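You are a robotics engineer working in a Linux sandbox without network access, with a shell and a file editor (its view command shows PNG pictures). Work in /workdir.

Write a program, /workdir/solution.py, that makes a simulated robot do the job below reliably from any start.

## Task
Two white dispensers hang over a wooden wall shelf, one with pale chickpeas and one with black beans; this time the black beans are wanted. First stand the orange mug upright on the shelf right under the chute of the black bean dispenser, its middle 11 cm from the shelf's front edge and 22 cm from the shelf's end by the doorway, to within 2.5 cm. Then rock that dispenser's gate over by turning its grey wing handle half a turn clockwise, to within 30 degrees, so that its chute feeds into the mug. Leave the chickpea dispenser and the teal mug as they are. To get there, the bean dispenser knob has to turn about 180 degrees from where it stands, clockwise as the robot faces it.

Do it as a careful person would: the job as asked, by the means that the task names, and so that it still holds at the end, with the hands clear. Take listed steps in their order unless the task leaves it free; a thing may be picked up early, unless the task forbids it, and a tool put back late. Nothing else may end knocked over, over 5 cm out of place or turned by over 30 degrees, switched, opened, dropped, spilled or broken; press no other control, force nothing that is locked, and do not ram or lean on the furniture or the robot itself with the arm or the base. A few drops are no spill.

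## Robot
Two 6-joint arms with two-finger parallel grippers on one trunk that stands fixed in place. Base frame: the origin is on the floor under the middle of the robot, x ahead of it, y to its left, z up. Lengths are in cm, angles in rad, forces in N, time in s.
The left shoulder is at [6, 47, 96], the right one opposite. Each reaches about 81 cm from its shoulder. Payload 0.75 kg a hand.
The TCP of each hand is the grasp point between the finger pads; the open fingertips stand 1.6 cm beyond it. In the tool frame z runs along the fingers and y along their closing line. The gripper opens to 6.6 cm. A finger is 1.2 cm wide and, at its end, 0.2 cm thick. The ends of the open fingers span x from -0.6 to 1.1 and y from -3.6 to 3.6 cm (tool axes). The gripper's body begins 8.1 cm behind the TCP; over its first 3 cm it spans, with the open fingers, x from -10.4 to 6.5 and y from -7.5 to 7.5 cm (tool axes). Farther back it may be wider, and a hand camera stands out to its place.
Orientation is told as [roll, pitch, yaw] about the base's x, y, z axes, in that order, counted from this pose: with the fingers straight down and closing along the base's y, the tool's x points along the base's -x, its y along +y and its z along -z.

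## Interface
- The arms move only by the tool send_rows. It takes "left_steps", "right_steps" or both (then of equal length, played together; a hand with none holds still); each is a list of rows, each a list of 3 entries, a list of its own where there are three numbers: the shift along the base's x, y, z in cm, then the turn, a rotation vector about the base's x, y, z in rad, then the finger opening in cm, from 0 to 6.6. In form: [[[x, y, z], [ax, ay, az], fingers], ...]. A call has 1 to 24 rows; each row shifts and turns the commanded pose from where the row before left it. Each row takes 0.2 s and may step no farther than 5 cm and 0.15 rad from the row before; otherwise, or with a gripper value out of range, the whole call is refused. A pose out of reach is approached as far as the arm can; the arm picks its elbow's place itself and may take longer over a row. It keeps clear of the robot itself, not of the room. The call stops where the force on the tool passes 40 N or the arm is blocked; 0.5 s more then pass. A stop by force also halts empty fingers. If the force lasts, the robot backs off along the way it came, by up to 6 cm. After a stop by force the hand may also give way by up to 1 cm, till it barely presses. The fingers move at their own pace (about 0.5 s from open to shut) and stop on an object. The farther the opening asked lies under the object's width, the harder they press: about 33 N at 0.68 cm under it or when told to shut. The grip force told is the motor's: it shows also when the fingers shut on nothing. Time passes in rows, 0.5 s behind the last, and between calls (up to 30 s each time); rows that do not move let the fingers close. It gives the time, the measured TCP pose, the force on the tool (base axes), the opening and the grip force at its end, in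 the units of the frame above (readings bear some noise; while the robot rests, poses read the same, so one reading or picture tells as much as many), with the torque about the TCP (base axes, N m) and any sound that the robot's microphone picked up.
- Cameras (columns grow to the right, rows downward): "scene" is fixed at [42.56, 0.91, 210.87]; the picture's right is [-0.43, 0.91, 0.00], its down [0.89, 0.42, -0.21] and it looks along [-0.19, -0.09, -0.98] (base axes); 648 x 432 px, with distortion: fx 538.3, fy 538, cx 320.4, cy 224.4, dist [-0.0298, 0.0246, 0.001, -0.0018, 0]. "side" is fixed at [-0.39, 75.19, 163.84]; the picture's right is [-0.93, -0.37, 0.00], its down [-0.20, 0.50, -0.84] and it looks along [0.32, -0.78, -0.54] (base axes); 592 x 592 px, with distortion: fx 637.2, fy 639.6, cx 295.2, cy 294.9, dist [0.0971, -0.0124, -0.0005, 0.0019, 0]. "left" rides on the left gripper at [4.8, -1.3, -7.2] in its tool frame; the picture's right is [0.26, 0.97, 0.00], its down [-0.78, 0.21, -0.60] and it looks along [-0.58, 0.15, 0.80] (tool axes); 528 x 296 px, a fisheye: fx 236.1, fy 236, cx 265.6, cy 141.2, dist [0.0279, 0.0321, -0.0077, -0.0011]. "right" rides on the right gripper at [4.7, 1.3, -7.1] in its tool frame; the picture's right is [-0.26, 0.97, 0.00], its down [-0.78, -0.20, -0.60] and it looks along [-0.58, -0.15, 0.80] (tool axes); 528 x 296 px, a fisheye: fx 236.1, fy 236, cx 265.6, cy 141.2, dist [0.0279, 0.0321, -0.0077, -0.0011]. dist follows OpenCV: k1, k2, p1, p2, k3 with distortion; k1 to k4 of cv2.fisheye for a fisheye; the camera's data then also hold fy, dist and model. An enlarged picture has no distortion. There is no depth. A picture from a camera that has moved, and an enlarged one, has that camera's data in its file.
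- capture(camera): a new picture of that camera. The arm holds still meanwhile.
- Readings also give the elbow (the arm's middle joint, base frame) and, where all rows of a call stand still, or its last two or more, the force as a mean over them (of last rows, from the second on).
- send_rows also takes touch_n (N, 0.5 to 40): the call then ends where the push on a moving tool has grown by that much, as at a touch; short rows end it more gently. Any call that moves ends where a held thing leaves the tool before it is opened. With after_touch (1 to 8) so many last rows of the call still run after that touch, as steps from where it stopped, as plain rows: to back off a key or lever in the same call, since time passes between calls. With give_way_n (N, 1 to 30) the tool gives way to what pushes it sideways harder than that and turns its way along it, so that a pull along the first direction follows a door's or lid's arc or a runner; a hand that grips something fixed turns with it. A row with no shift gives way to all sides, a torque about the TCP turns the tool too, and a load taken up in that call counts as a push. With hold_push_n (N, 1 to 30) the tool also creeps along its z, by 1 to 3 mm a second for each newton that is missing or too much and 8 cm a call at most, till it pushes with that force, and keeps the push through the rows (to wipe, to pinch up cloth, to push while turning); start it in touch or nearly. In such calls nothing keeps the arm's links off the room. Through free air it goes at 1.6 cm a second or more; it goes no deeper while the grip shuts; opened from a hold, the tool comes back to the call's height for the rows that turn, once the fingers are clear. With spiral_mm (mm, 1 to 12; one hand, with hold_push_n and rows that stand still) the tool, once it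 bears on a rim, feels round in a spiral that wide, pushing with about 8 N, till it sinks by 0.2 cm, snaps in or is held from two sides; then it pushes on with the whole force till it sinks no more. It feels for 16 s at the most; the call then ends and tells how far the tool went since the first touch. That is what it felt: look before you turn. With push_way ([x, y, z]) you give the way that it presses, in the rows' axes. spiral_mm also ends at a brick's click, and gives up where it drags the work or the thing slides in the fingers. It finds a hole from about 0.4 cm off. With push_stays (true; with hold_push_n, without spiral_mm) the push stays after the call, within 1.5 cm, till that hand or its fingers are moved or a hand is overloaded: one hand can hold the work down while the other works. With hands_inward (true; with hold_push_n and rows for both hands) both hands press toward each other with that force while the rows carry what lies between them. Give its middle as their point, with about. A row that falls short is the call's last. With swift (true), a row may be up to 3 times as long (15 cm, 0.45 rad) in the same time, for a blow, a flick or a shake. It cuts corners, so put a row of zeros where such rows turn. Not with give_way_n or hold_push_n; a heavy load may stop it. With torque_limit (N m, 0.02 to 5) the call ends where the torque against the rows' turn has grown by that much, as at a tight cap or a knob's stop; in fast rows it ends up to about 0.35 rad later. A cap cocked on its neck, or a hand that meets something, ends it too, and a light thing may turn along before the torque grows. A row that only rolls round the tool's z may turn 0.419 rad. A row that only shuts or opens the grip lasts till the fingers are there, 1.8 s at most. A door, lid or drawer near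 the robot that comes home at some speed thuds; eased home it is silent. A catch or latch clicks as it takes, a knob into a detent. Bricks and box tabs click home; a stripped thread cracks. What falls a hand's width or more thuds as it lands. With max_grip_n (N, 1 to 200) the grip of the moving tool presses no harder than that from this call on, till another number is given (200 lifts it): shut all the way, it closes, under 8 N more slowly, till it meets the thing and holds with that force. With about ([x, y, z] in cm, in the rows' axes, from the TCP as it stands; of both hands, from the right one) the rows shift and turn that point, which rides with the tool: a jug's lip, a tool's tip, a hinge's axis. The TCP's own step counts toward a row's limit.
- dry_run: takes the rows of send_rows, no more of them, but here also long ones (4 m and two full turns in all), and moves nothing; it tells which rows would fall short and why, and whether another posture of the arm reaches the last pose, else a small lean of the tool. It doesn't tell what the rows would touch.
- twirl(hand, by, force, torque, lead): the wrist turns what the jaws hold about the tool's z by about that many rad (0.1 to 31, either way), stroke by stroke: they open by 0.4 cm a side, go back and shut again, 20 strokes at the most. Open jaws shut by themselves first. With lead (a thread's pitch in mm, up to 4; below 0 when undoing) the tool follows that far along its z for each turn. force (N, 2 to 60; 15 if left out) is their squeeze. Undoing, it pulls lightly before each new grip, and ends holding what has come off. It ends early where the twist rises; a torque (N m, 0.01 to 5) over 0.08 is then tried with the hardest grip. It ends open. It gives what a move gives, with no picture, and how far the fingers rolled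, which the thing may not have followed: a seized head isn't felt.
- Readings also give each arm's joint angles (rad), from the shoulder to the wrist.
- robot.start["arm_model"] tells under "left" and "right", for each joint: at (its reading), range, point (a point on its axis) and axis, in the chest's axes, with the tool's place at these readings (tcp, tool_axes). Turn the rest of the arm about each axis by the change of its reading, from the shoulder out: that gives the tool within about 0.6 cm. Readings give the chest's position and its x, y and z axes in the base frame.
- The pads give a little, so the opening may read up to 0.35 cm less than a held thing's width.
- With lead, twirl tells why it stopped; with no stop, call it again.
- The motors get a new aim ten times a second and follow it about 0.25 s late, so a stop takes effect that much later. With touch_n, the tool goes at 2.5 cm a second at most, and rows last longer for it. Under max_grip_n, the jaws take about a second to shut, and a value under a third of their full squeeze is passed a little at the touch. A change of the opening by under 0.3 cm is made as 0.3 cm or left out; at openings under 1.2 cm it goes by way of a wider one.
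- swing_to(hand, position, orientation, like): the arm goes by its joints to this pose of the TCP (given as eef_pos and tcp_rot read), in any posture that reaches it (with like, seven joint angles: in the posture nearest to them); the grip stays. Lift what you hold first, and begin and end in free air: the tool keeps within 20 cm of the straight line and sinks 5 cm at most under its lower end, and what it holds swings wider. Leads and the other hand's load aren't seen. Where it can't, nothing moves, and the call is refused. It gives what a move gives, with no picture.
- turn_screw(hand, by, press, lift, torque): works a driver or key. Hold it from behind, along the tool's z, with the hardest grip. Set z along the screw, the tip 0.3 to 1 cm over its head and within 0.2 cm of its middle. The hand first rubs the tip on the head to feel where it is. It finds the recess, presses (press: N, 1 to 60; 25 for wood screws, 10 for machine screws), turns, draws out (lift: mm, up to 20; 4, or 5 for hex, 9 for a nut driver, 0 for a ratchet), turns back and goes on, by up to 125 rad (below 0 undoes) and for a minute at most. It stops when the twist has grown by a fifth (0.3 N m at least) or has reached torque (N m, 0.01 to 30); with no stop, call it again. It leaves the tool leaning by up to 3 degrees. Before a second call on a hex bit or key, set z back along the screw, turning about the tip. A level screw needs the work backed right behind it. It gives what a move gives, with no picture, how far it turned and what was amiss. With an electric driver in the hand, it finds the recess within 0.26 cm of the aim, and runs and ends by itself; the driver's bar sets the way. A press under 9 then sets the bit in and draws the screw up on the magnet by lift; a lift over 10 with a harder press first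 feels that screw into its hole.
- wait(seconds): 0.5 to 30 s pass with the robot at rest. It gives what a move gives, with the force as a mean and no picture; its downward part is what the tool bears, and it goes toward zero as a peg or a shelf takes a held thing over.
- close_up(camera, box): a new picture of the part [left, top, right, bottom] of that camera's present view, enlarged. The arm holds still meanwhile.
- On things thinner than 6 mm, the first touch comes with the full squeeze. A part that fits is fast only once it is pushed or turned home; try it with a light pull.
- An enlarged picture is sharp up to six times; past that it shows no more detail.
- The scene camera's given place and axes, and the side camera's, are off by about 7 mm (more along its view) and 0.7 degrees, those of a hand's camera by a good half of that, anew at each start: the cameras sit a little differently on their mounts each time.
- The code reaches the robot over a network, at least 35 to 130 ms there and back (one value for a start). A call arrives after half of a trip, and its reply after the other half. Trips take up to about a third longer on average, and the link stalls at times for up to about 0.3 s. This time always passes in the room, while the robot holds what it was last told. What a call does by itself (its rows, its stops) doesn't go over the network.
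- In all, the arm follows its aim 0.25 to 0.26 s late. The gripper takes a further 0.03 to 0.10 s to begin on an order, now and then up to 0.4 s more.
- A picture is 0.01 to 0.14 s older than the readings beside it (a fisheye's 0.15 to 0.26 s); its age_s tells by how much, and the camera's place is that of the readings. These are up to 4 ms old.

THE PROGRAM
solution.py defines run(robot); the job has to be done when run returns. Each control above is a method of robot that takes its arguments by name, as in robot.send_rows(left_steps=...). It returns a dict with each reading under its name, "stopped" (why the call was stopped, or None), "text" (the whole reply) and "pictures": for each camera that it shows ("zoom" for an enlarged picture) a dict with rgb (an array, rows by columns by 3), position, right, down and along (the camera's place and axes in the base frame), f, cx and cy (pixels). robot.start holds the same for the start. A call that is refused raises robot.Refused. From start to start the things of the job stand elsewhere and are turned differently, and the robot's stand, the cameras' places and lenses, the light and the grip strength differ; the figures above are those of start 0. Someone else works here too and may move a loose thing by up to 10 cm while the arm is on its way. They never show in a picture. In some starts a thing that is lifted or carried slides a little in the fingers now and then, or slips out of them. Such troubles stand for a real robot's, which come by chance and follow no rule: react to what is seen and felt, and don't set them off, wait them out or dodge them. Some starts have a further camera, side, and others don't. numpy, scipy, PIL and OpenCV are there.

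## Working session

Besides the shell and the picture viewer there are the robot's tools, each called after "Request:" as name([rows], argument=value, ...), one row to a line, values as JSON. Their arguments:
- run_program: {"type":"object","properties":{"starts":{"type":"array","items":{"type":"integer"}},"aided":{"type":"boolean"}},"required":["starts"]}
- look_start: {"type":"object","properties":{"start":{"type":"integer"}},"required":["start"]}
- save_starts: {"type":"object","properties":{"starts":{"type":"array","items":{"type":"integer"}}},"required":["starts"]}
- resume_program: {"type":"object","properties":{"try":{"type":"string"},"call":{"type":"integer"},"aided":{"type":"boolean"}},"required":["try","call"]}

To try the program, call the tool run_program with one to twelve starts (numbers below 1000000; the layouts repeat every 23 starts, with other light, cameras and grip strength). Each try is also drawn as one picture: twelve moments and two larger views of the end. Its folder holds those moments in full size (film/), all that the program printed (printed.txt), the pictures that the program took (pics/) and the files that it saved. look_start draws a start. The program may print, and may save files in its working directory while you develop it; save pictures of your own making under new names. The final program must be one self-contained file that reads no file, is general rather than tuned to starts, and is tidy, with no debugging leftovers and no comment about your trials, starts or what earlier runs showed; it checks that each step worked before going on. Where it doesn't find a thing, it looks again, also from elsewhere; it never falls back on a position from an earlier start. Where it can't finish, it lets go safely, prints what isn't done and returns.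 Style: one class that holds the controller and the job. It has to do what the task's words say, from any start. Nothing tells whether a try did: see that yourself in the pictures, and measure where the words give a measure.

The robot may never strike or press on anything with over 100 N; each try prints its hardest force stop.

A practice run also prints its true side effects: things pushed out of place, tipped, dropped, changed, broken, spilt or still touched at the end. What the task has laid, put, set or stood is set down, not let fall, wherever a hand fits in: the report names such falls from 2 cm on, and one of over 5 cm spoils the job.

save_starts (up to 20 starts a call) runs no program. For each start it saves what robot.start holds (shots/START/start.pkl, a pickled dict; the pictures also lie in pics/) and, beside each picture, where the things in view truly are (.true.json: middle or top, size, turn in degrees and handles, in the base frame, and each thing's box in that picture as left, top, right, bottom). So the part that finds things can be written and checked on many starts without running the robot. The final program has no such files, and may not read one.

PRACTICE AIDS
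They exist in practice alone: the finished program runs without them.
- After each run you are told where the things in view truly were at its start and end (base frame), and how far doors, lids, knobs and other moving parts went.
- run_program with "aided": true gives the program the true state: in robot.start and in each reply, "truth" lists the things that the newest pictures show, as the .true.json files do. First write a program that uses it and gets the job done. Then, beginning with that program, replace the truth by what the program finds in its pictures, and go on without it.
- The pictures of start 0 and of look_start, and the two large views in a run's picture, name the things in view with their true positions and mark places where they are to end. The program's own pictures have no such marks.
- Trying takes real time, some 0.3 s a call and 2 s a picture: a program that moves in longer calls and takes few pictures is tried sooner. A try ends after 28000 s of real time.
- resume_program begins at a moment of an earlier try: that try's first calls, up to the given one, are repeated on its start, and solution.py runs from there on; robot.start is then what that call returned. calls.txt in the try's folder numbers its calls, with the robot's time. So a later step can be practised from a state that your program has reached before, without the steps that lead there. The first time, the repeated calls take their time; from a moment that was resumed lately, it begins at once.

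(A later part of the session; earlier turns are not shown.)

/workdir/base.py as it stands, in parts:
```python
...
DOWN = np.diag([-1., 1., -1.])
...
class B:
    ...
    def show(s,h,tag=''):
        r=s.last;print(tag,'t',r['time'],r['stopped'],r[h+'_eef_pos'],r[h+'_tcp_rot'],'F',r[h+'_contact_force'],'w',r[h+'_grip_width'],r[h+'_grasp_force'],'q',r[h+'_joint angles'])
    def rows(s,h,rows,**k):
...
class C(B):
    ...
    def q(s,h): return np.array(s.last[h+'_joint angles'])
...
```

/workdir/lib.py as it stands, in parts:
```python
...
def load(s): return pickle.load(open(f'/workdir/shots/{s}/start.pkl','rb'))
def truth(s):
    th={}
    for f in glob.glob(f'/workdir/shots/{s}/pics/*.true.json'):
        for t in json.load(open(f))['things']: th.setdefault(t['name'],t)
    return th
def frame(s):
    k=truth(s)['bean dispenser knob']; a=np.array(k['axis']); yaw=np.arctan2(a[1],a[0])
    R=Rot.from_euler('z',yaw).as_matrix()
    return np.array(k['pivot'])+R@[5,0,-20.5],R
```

View /workdir/v/a.png

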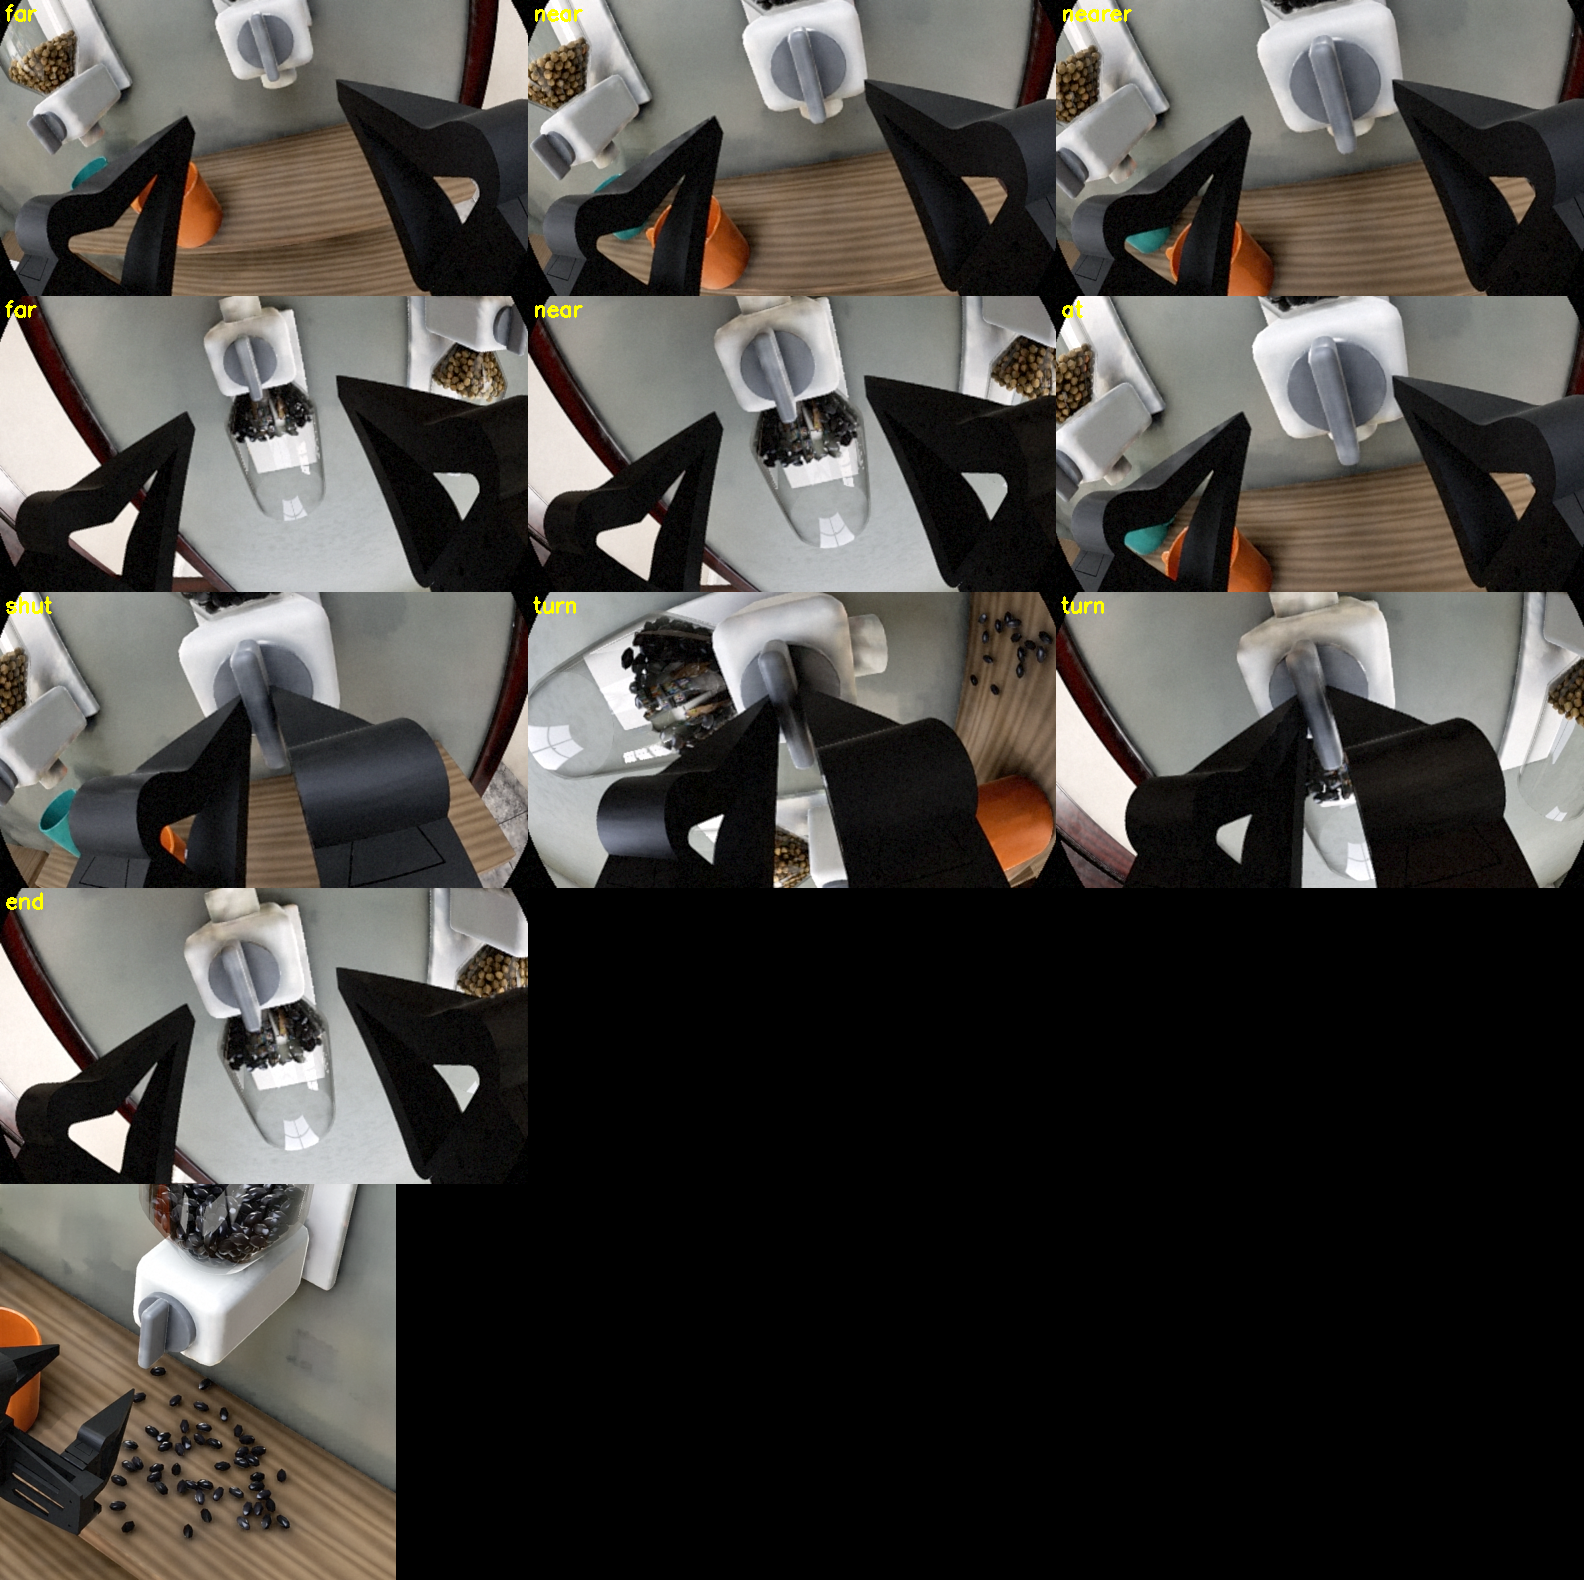

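View /workdir/v/scene_a.png

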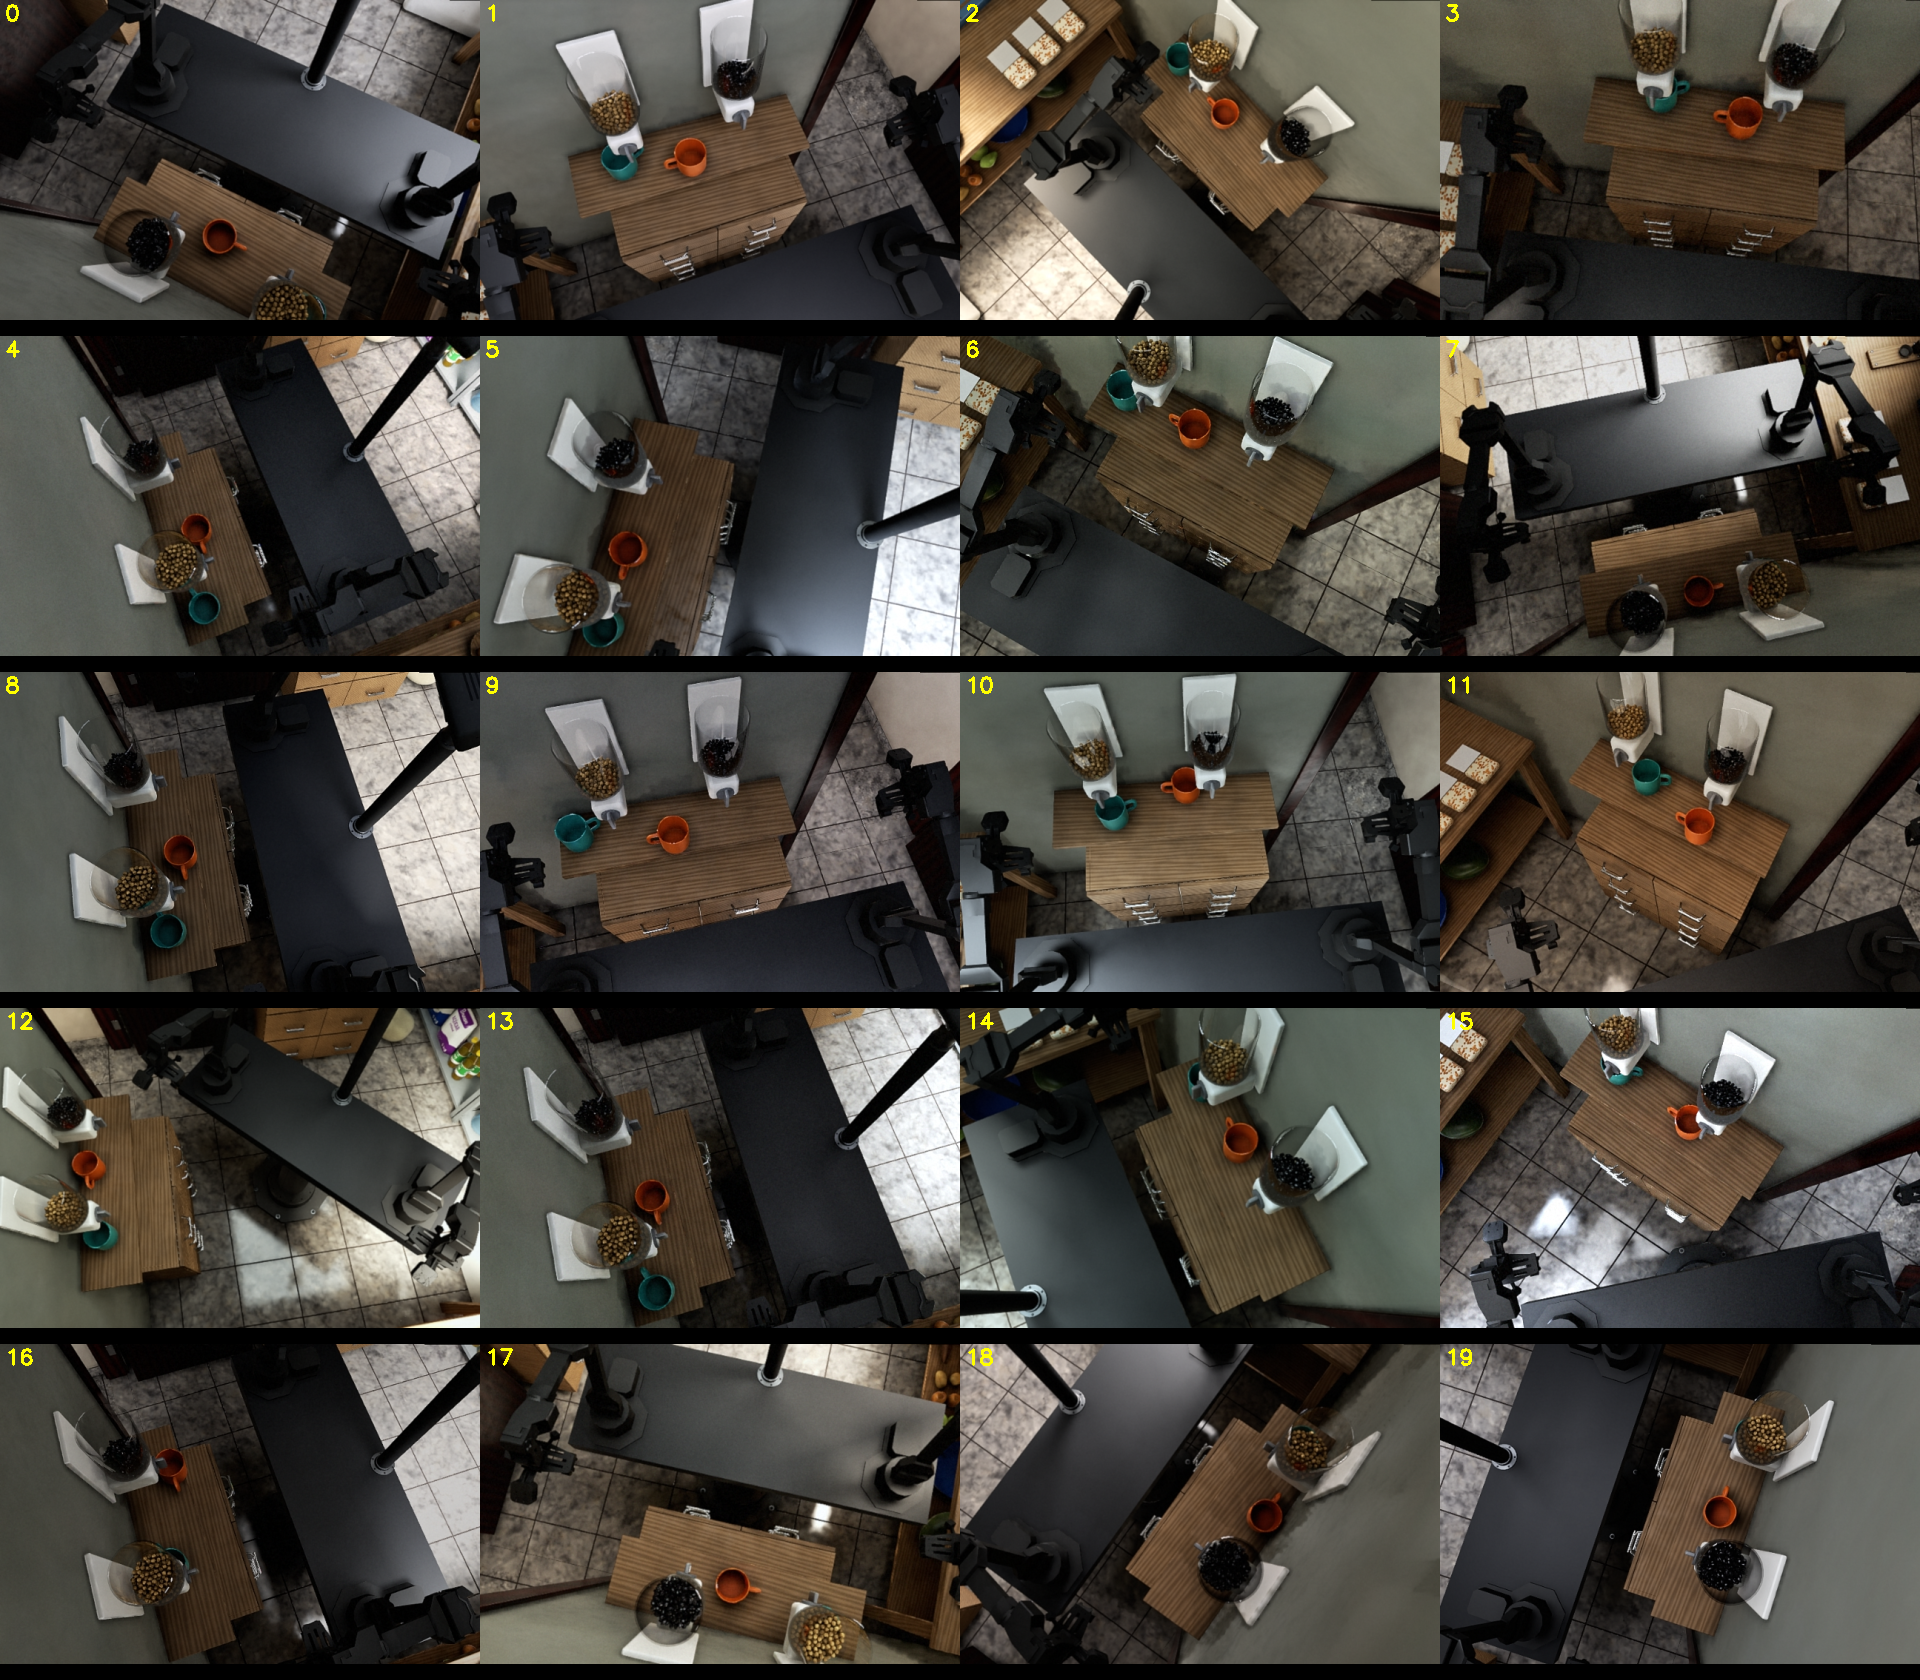

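```bash
cd /workdir; grep -n -i "short" runs/011_start9/calls.txt | head -3 | cut -c1-400; sed -n 1,6p runs/011_start9/calls.txt | cut -c1-300; python - <<'EOF'
from lib import *
from base import DOWN
import cv2
for s in range(5):
    d=load(s)
    for h in ('left','right'):
        p=d['pictures'][h];R=Rot.from_euler('xyz',d[h+'_tcp_rot']).as_matrix()@DOWN
        print(s,h,np.round((p['position']-d[h+'_eef_pos'])@R,2),np.round(p['along']@R,3),p['f'],p['cx'],p['cy'],p['rgb'].shape,p['dist'])
L=pickle.load(open('runs/010_start8/log.pkl','rb'));M=pickle.load(open('runs/011_start9/log.pkl','rb'))
ims=[cv2.resize((255*(p['rgb'][:,:,::-1]/255.)**.5).astype(np.uint8),None,fx=2,fy=2,interpolation=cv2.INTER_CUBIC) for p in (L[2][1],M[4][1])]
cv2.imwrite('v/a.png',np.vstack(ims))
EOF
```

```text
1 1.0 s send_rows
2 1.0 s capture
3 3.7 s swing_to
4 4.7 s send_rows
5 5.4 s send_rows
6 5.5 s capture
0 left [ 4.83 -1.25 -7.15] [-0.576  0.153  0.803] 236.1 265.6 141.2 (296, 528, 3) [ 0.0279  0.0321 -0.0077 -0.0011]
0 right [ 4.82  1.19 -7.12] [-0.577 -0.152  0.803] 236.1 265.6 141.2 (296, 528, 3) [ 0.0279  0.0321 -0.0077 -0.0011]
1 left [ 4.86 -1.26 -7.16] [-0.576  0.151  0.804] 236.1 265.6 141.2 (296, 528, 3) [ 0.0279  0.0321 -0.0077 -0.0011]
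1 right [ 4.92  1.33 -7.24] [-0.577 -0.155  0.802] 236.1 265.6 141.2 (296, 528, 3) [ 0.0279  0.0321 -0.0077 -0.0011]
2 left [ 4.79 -1.3  -7.17] [-0.576  0.152  0.803] 236.1 265.6 141.2 (296, 528, 3) [ 0.0279  0.0321 -0.0077 -0.0011]
2 right [ 4.7   1.29 -7.24] [-0.576 -0.153  0.803] 236.1 265.6 141.2 (296, 528, 3) [ 0.0279  0.0321 -0.0077 -0.0011]
3 left [ 4.84 -1.26 -7.14] [-0.579  0.155  0.801] 236.1 265.6 141.2 (296, 528, 3) [ 0.0279  0.0321 -0.0077 -0.0011]
3 right [ 4.94  1.26 -7.24] [-0.578 -0.152  0.802] 236.1 265.6 141.2 (296, 528, 3) [ 0.0279  0.0321 -0.0077 -0.0011]
4 left [ 4.88 -1.32 -7.11] [-0.577  0.153  0.802] 236.1 265.6 141.2 (296, 528, 3) [ 0.0279  0.0321 -0.0077 -0.0011]
4 right [ 4.91  1.14 -7.25] [-0.576 -0.152  0.803] 236.1 265.6 141.2 (296, 528, 3) [ 0.0279  0.0321 -0.0077 -0.0011]
```

View /workdir/v/a.png

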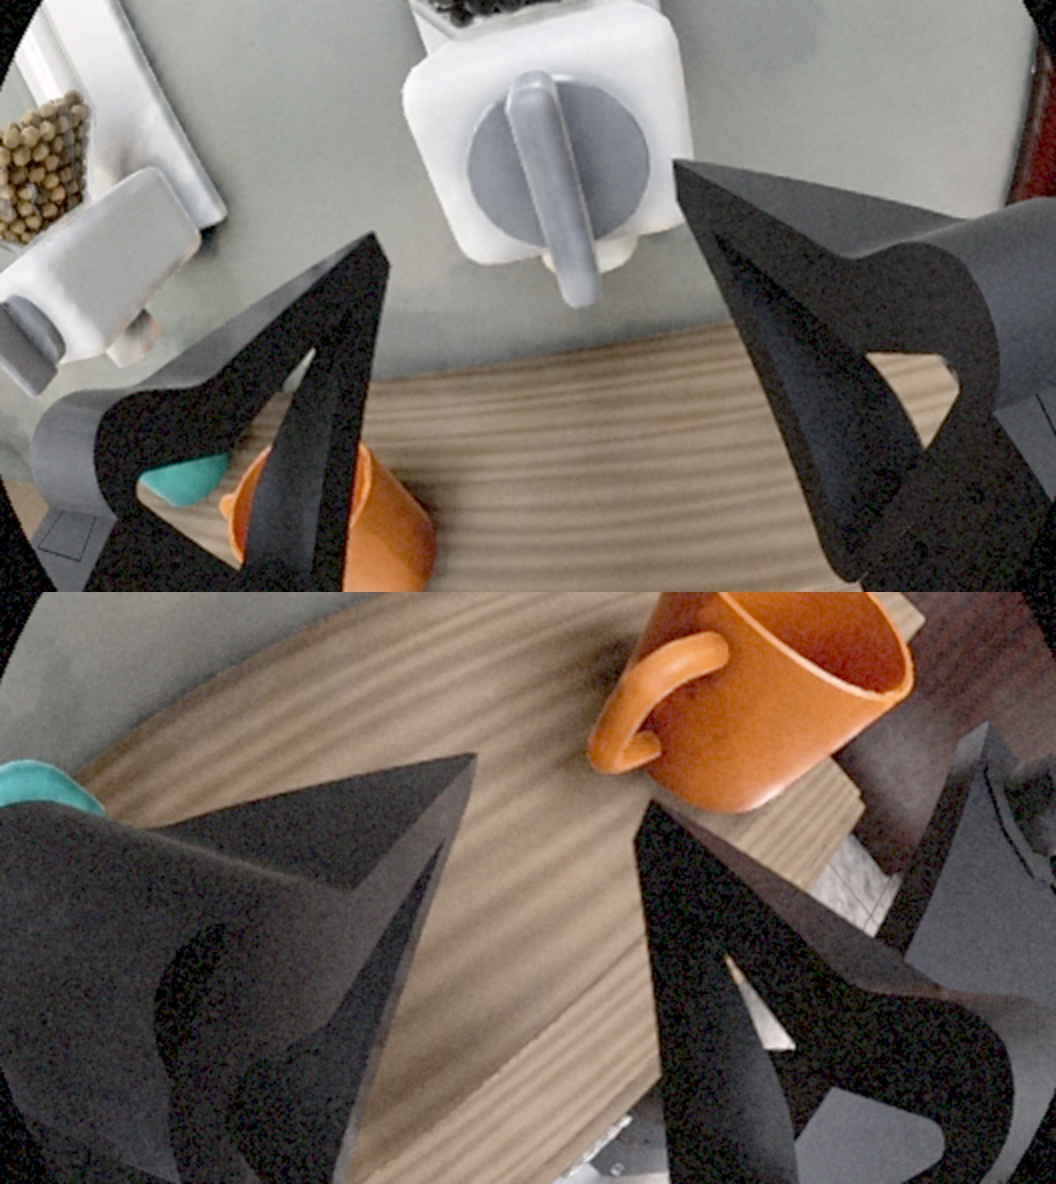

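```bash
mkdir -p /workdir/src; cd /workdir; cat > vis.py <<'EOF'
import itertools
import cv2
import numpy as np
from scipy.ndimage import map_coordinates
from scipy.spatial.transform import Rotation
X, Y, Z = np.eye(3)
DOWN = np.diag([-1.0, 1.0, -1.0])
SIDE = {'right': 1, 'left': -1}
def turn(vector): return cv2.Rodrigues(np.array(vector, float))[0]
def rigid(rotation=np.eye(3), position=(0, 0, 0)):
    pose = np.eye(4); pose[:3, :3], pose[:3, 3] = rotation, position
    return pose
def nudge(six): return rigid(turn(six[3:]), six[:3])
def apply(pose, points): return points @ pose[:3, :3].T + pose[:3, 3]
def unit(v): return v / np.maximum(np.linalg.norm(v, axis=-1, keepdims=True), 1e-9)
inv = np.linalg.inv
def fk(hand, q):
    s = SIDE[hand]; waist = turn(Z * s * q[0]); slope = q[1] + q[2] - np.pi / 2
    wrist = np.array([6, -47 * s, 96]) + waist @ (turn(Y * (q[1] + 0.1964)) @ Z * 30.594 + turn(Y * slope) @ X * 30)
    R = waist @ turn(Y * slope) @ turn(X * s * q[3]) @ turn(Y * q[4]) @ turn(X * s * q[5]) @ turn(-Y * np.pi / 2) @ DOWN
    return rigid(R, wrist + 20 * R[:, 2])
BALL = np.unique(unit(np.array([p for p in itertools.product(range(-2, 3), repeat=3) if any(p)], float)).round(6), axis=0)
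def rounded(core, radius): return (np.array(core, float)[:, None] + radius * BALL).reshape(-1, 3) if radius else np.array(core, float)
def block(u, v, z, edge=0):
    return rounded(list(itertools.product(*[(a + edge, b - edge) for a, b in (u, v, z)])), edge)
def drum(rings, edge=0):
    a = np.radians(np.arange(0, 360, 10))
    return rounded([((r - edge) * np.cos(t), (r - edge) * np.sin(t), z) for r, z in rings for t in a], edge)
G = dict(su0=-11, su1=9, sv0=-22, sv1=50, pu0=7.5, pv=6, pz0=17.5, pz1=46, bu0=-5, bu1=7.5, bv=4, bz0=17, bz1=24, be=.7, cr=1.9, cz=14, dr=2.4, du=-5.8,
         wu=-8, wv=.55, wz=2.7, we=.45, mr=4.4, mb=4.4, mz=.8, mf=3.8, hr=.575, h0=2., h1=7., ho=7.7, hc=1.5,
         tz=1.6, tx0=-.35, tx1=.85, ty0=0., ty1=.2, fx0=-1.5, fx1=1.8, fy0=.3, fy1=1.7, cu0=-24, cv0=-21, cv1=45, cz1=-19)
def parts(thing, opening=6.6):
    g = type('g', (), G)
    if thing == 'shelf':
        out = [('wood', block((g.su0, g.su1), (g.sv0, g.sv1), (-2, 0)), 1), ('wood', block((g.cu0, 9), (g.cv0, g.cv1), (-90, g.cz1)), 0)]
        for v, filling in ((0, 'dark'), (30, 'wood')):
            out += [(c, p + v * Y, w) for c, p, w in [
                ('white', block((g.pu0, 9), (-g.pv, g.pv), (g.pz0, g.pz1), .5), 1),
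                ('white', block((g.bu0, g.bu1), (-g.bv, g.bv), (g.bz0, g.bz1), g.be), 1),
                ('white', drum([(g.cr, g.cz), (g.cr, 17)]), 1),
                ('dark', drum([(g.dr, -5), (g.dr, g.du)])[:, ::-1] + 20.5 * Z, 1),
                ('dark', block((g.wu, -5.5), (-g.wv, g.wv), (20.5 - g.wz, 20.5 + g.wz), g.we), 1),
                (filling, drum([(2.5, 24.5), (5, 28.5)]), 0)]]
        return out
    if thing == 'fingers':
        tip = [(x, y, g.tz) for x in (g.tx0, g.tx1) for y in (g.ty0, g.ty1)] + [(x, y, -2) for x in (g.fx0, g.fx1) for y in (g.fy0, g.fy1)]
        root = tip[4:] + list(block((-3, 3), (.6, 4.4), (-7, -4)))
        return [('dark', (np.array(p) + opening / 2 * Y) * [1, s, 1], w) for p, w in ((tip, 1), (root, 0)) for s in (1, -1)]
    a = np.radians([0, 30, 60, 90]); arc = np.c_[np.sin(a), 0 * a, 1 - np.cos(a)] * g.hc
    line = [(4.3, 0, g.h0), *(arc + [g.ho - g.hc, 0, g.h0]), *(arc[::-1] * [1, 1, -1] + [g.ho - g.hc, 0, g.h1]), (4.3, 0, g.h1)]
    return [(thing, drum([(g.mf, 0), (g.mb, g.mz), (g.mr, 8.5)]), 1)] + [(thing, rounded(ends, g.hr), 1) for ends in zip(line, line[1:])]
COLOURS = ['white', 'dark', 'wood', 'orange', 'teal']
class View:
    def __init__(self, name, picture, reading):
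        self.name, self.picture = name, picture
        self.pose = rigid(np.array([picture[k] for k in ('right', 'down', 'along')], float).T, picture['position'])
        self.pose[:3, :3] = Rotation.from_matrix(self.pose[:3, :3]).as_matrix()
        if name in SIDE:
            self.joints = np.delete(reading[name + '_joint angles'], 2); self.opening = reading[name + '_grip_width']
            self.pose = inv(fk(name, self.joints)) @ self.pose
        r, g, b = cv2.split(cv2.GaussianBlur(picture['rgb'].astype(np.float32), (0, 0), 1.0))
        light, red = np.log((r + g + b) / 3 + 15) / 0.25, (r - g) / (r + g + 10) / 0.15
        self.cues = np.array([light, -light, (r - b) / (r + b + 10) / 0.1, red, -red])
        self.shape = r.shape
        self.hidden = np.zeros(r.shape, bool)
    def project(self, points):
        p = self.picture; x, y, z = np.moveaxis(points, -1, 0); k = p.get('dist')
        if p.get('model') == 'fisheye':
            r = np.hypot(x, y); t = np.arctan2(r, z); s = np.minimum(t, 1.5) ** 2
            scale = t * (1 + s * (k[0] + s * (k[1] + s * (k[2] + s * k[3])))) / np.maximum(r, 1e-9)
            x, y = x * scale, y * scale
        else:
            x, y = x / np.maximum(z, 1), y / np.maximum(z, 1)
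            if k is not None:
                s = np.minimum(x * x + y * y, 1); scale = 1 + s * (k[0] + s * (k[1] + s * k[4]))
                x, y = x * scale + 2 * k[2] * x * y + k[3] * (s + 2 * x * x), y * scale + k[2] * (s + 2 * y * y) + 2 * k[3] * x * y
        return np.stack([p['f'] * x + p['cx'], p.get('fy', p['f']) * y + p['cy']], -1)
    def read(self, cue, pixels, smooth=False):
        h, w = self.shape; col, row = np.moveaxis(np.rint(pixels).astype(int), -1, 0)
        seen = (col >= 0) & (col < w) & (row >= 0) & (row < h)
        col, row = col.clip(0, w - 1), row.clip(0, h - 1)
        if smooth: value = map_coordinates(self.cues, [cue + 0 * row, pixels[..., 1], pixels[..., 0]], order=1, mode='nearest')
        else: value = self.cues[cue, row, col]
        return np.where(seen & ~self.hidden[row, col], value, np.nan)
def contour(view, cloud, pose, step=3.0):
    """Silhouette of a convex cloud: points in the thing's frame, their pixels and the outward normals."""
    eye = inv(pose)[:3, 3]
    ahead = unit(np.clip(eye, cloud.min(0), cloud.max(0)) - eye)
    if not ahead.any(): return None
    across = unit(np.cross(ahead, [0.48, 0.6, 0.64])); rays = cloud - eye
    flat = rays @ np.array([across, np.cross(ahead, across)]).T / (rays @ ahead)[:, None]
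    loop = cloud[cv2.convexHull(flat.astype(np.float32), returnPoints=False)[:, 0]]
    loop = np.vstack([loop, loop[:1]])
    def resample(points, ruler, spacing):
        along = np.r_[0, np.cumsum(np.linalg.norm(np.diff(ruler, axis=0), axis=1))]
        at = np.linspace(0, along[-1], int(along[-1] / spacing) + 8)
        return np.stack([np.interp(at, along, c) for c in points.T], -1)
    dense = resample(loop, loop, 0.1)
    points = resample(dense, unit(dense - eye) * view.picture['f'], step)[:-1]
    pixels = view.project(apply(pose, points))
    tangent = unit(np.roll(pixels, -1, 0) - np.roll(pixels, 1, 0))
    return points, pixels, tangent[:, ::-1] * [1, -1]
MOUNT = [.3, .3, .35, .006, .006, .006]; FIXED = [.5, .5, .8, .01, .01, .01]
PRIOR = dict(shelf=[4, 4, .3, .1], orange=[2, 2, .2], teal=[2, 2, .2], scene=FIXED, side=FIXED, left=MOUNT, right=MOUNT,
             left_arm=[1e-4] * 6, right_arm=[1e-4] * 6, left_sway=[1.2] * 3 + [.05] * 3, right_sway=[1.2] * 3 + [.05] * 3)
ENDS = np.cumsum([len(v) for v in PRIOR.values()])
SLOT = {k: slice(e - len(v), e) for (k, v), e in zip(PRIOR.items(), ENDS)}
class Eye:
    def __init__(self):
        self.x = np.zeros(ENDS[-1]); self.P = np.diag(np.concatenate(list(PRIOR.values())) ** 2); self.rng = np.random.default_rng(0)
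    def reset(self, name, value=None, spread=None):
        s = SLOT[name]; self.P[s, :] = self.P[:, s] = 0; self.P[s, s] = np.diag(np.square(PRIOR[name] if spread is None else spread))
        if value is not None: self.x[s] = value
    def placings(self, x, view):
        """Every thing's frame as seen from the view's camera."""
        s = x[SLOT['shelf']]; frames = {'shelf': rigid(turn(Z * s[3]), s[:3])}
        for mug in ('orange', 'teal'):
            u, v, yaw = x[SLOT[mug]]; frames[mug] = frames['shelf'] @ rigid(turn(Z * yaw), (u, v, 0))
        camera = view.pose @ nudge(x[SLOT[view.name]])
        if view.name in SIDE:
            frames['fingers'] = fk(view.name, view.joints + x[SLOT[view.name + '_arm']]) @ nudge(x[SLOT[view.name + '_sway']])
            camera = frames['fingers'] @ camera
        back = inv(camera)
        return {k: back @ f for k, f in frames.items()}
    def outline(self, x, view, things, cover=()):
        poses = self.placings(x, view); drawn = []
        for thing in (*things, *cover):
            for colour, cloud, used in parts(thing, getattr(view, 'opening', 0)):
                found = contour(view, cloud, poses[thing])
                if found is not None:
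                    depth = np.linalg.norm(apply(poses[thing], cloud.mean(0))) + (1e3 if np.ptp(cloud[:, 1]) > 40 else 0)
                    drawn.append((depth, thing, COLOURS.index(colour), used and thing in things, *found))
        drawn.sort(key=lambda d: -d[0])
        pad = 80; layer = np.zeros(np.add(view.shape, 2 * pad), np.uint8); tint = np.array([-1] + [d[2] for d in drawn])
        for i, d in enumerate(drawn, 1):
            cv2.fillPoly(layer, [np.rint((d[5].clip(-4000, 4000) + pad) * 8).astype(np.int32)], i, shift=3)
        out = []
        for i, (_, thing, cue, used, points, pixels, normals) in enumerate(drawn, 1):
            if not used: continue
            keep = ((pixels > 5 - pad) & (pixels < np.array(view.shape[::-1]) + pad - 5)).all(1)
            for reach in (-1.5, 2, 4):
                col, row = np.rint(pixels + pad + reach * normals).astype(int).T
                top = layer[row.clip(0, layer.shape[0] - 1), col.clip(0, layer.shape[1] - 1)]
                keep &= (top >= i) & (tint[top] == cue) if reach < 0 else (top < i) & (tint[top] != cue)
            out.append((thing, points[keep], normals[keep], np.full(keep.sum(), cue), np.full(keep.sum(), i)))
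        return out
    def linearise(self, x, view, things, cover):
        edges = self.outline(x, view, things, cover)
        def seen(state):
            poses = self.placings(state, view)
            return np.vstack([apply(poses[e[0]], e[1]) for e in edges])
        points = seen(x); pixels = view.project(points)
        slope = np.stack([(view.project(seen(x + 1e-4 * d)) - pixels) / 1e-4 for d in np.eye(len(x))], -1)
        return pixels, np.vstack([e[2] for e in edges]), np.concatenate([e[3] for e in edges]), slope, np.linalg.norm(points, axis=1), np.concatenate([e[4] for e in edges])
    def fit(self, view, things, cover=()):
        x = self.x.copy(); root = np.linalg.cholesky(self.P); z = np.zeros(len(x))
        for stage, scale in enumerate((1.2, 0.6, 0.3)):
            pixels, normals, cue, slope, _, _ = self.linearise(x, view, things, cover)
            if len(cue) < 12: return 0, 0, x, self.P
            pick = self.rng.permutation(len(cue))[:250]
            pixels, normals, cue, slope = pixels[pick], normals[pick], cue[pick], slope[pick] @ root
            _, size, ways = np.linalg.svd(np.einsum('mi,min->mn', normals, slope), full_matrices=False)
            ways = ways[:max(1, (size > 0.4 * len(cue) ** 0.5).sum())]
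            slope = slope @ ways.T; mean = np.zeros(len(ways)); spread = np.eye(len(ways)) * scale ** 2
            for step in range(4):
                trials = self.rng.multivariate_normal(mean, spread, 2000 if stage + step == 0 else 400); trials[0] = mean
                shift = np.einsum('mik,tk->tmi', slope, trials)
                reach = np.clip(0.3 * (shift * normals).sum(-1).std(0), 2, 8)[:, None] * normals
                contrast = np.tanh(view.read(cue, pixels + shift - reach) - view.read(cue, pixels + shift + reach))
                score = 60 * np.nansum(contrast, 1) / max(np.isfinite(contrast).sum(1).mean(), 20) - 0.5 * np.square(z + trials @ ways).sum(1)
                best = trials[np.argsort(-score)[:30]]
                mean, spread = best[:10].mean(0), np.atleast_2d(np.cov(best.T)) * 1.3 + 1e-8 * np.eye(len(ways))
            z = z + mean @ ways; x = self.x + root @ z
        for reach in (5, 4, 3, 3):
            pixels, normals, cue, slope, depth, part = self.linearise(x, view, things, cover)
            offsets = np.arange(-reach - 1.5, reach + 1.6, 0.5)
            profile = view.read(cue[:, None], pixels[:, None] + offsets[:, None] * normals[:, None], True)
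            step = profile[:, :-6] - profile[:, 6:]; offsets = offsets[3:-3]
            seen = np.isfinite(step).all(1); step = np.nan_to_num(step)
            peak = (step * np.exp(-0.5 * (offsets / reach) ** 2)).argmax(1); height = step[np.arange(len(peak)), peak]
            crest = np.maximum(step - 0.6 * height[:, None], 0) * (np.abs(offsets - offsets[peak, None]) <= 2) + 1e-9
            miss = crest @ offsets / crest.sum(1)
            noise = np.hypot(0.7, 0.06 * view.picture['f'] / depth)
            weight = seen * np.clip(height - 0.15, 0, 0.5) * 2 / (1 + (miss / noise / (reach / 2)) ** 2) / noise ** 2 / 6
            rows = np.einsum('mi,min->mn', normals, slope) @ root
            gain = inv(np.eye(len(x)) + rows.T * weight @ rows)
            z = gain @ (rows.T * weight @ (miss + rows @ z)); x = self.x + root @ z
        good = seen & (height > 0.3) & (np.abs(miss) < 2 * noise)
        self.dbg = pixels, normals, seen, good, miss, weight, np.einsum('mi,min->mn', normals, slope), cue, z, part
        return good.sum() / max(seen.sum(), 1), good.sum(), x, root @ gain @ root.T
    def mask(self, view):
        pose = self.placings(self.x, view)['fingers']; m = np.zeros(view.shape, np.uint8)
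        for _, cloud, _ in parts('fingers', view.opening):
            cv2.fillPoly(m, [np.rint(contour(view, cloud, pose)[1]).astype(np.int32)], 1)
        row, col = np.indices(view.shape)
        view.hidden = (cv2.dilate(m, np.ones((7, 7), np.uint8)) > 0) | (np.hypot(col - view.picture['cx'], row - view.picture['cy']) > 262)
def overlay(view, dbgs, sc=2, text=''):
    im = (255 * (view.picture['rgb'][:, :, ::-1] / 255.) ** .6).astype(np.uint8)
    im[view.hidden] = im[view.hidden] * .7 + np.array([60, 0, 40])
    im = cv2.resize(im, None, fx=sc, fy=sc, interpolation=cv2.INTER_CUBIC)
    for d in dbgs:
        for p, s, g in zip(d[0], d[2], d[3]):
            c = tuple(np.rint(((p + .5) * sc - .5) * 8).astype(int)); cv2.circle(im, c, 8, (0, 255, 0) if g else (0, 0, 255) if s else (255, 128, 0), -1, cv2.LINE_AA, 3)
    cv2.putText(im, text, (5, 18), 0, .55, (0, 255, 255), 2)
    return im
def sheet(ims, cols, out='v/a.png'):
    h = max(i.shape[0] for i in ims); w = max(i.shape[1] for i in ims); c = np.zeros((h * -(-len(ims) // cols), w * cols, 3), np.uint8)
    for k, i in enumerate(ims): c[k // cols * h:k // cols * h + i.shape[0], k % cols * w:k % cols * w + i.shape[1]] = i
    cv2.imwrite(out, c)
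EOF
cat > t1.py <<'EOF'
from vis import *
import pickle,time,lib,sys
np.set_printoptions(precision=2,suppress=True,linewidth=200)
def seed(e,s,tr):
    o,F=lib.frame(s);yaw=np.arctan2(F[1,0],F[0,0]);e.reset('shelf',[*o,yaw],[.01,.01,.01,1e-4])
    th={**lib.truth(s),**{t['name']:t for t in tr or []}}
    for m in ('orange','teal'):
        t=th.get(m+' beaker')
        if t: e.reset(m,[*((np.array(t['centre'])-o)@F)[:2],np.radians(t['yaw'])-yaw],[.04,.04,.006])
if __name__=='__main__':
  ims=[]
  for run,s,idx in (('010_start8',8,(0,2,3)),('011_start9',9,(0,5)),('009_start9',9,(0,))):
    L=pickle.load(open(f'runs/{run}/log.pkl','rb'))
    for i in idx:
        tag,p,r,t=L[i];h='left' if np.linalg.norm(p['position']-r['left_eef_pos'])<12 else 'right'
        e=Eye();seed(e,s,t);v=View(h,p,r);t0=time.time()
        q,n,e.x,e.P=e.fit(v,['fingers']);d=[e.dbg];e.mask(v)
        q2,n2,e.x,e.P=e.fit(v,['shelf','orange','teal']);d.append(e.dbg)
        print(tag,h,round(q,2),n,round(q2,2),n2,e.x[SLOT[h]]*[1,1,1,57,57,57],e.x[SLOT[h+'_sway']]*[1,1,1,57,57,57],round(time.time()-t0,1))
        ims.append(overlay(v,d,1.8,tag))
  sheet(ims,2)
EOF
python t1.py
```

```text
far right 0.95 135 0.67 254 [ 0.05 -0.38  0.38 -0.05  0.07 -0.08] [-0.16 -0.6  -1.55 -0.18  0.6   0.72] 0.5
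nearer right 1.0 142 0.77 298 [-0.02 -0.37  0.4  -0.08  0.05 -0.01] [-0.01 -0.72 -1.87  0.55  1.23 -0.63] 0.5
far right 0.97 140 0.84 246 [ 0.26 -0.41  0.36 -0.08  0.14 -0.08] [-0.17  0.93 -1.71 -1.11  1.23  0.2 ] 0.4
pre75 left 0.77 96 0.51 249 [-0.25  0.2  -0.12 -0.06 -0.18  0.05] [ 0.67  1.37 -0.06  3.91  1.51  1.11] 0.4
at left 0.73 90 0 0 [-0.14  0.13 -0.17 -0.08 -0.09  0.05] [ 0. -0. -0. -0.  0. -0.] 0.1
look left 0.73 97 0.48 136 [ 0.06  0.08 -0.01 -0.07 -0.09  0.28] [-1.36  0.82  0.16 -1.25  0.31  0.28] 0.4
```

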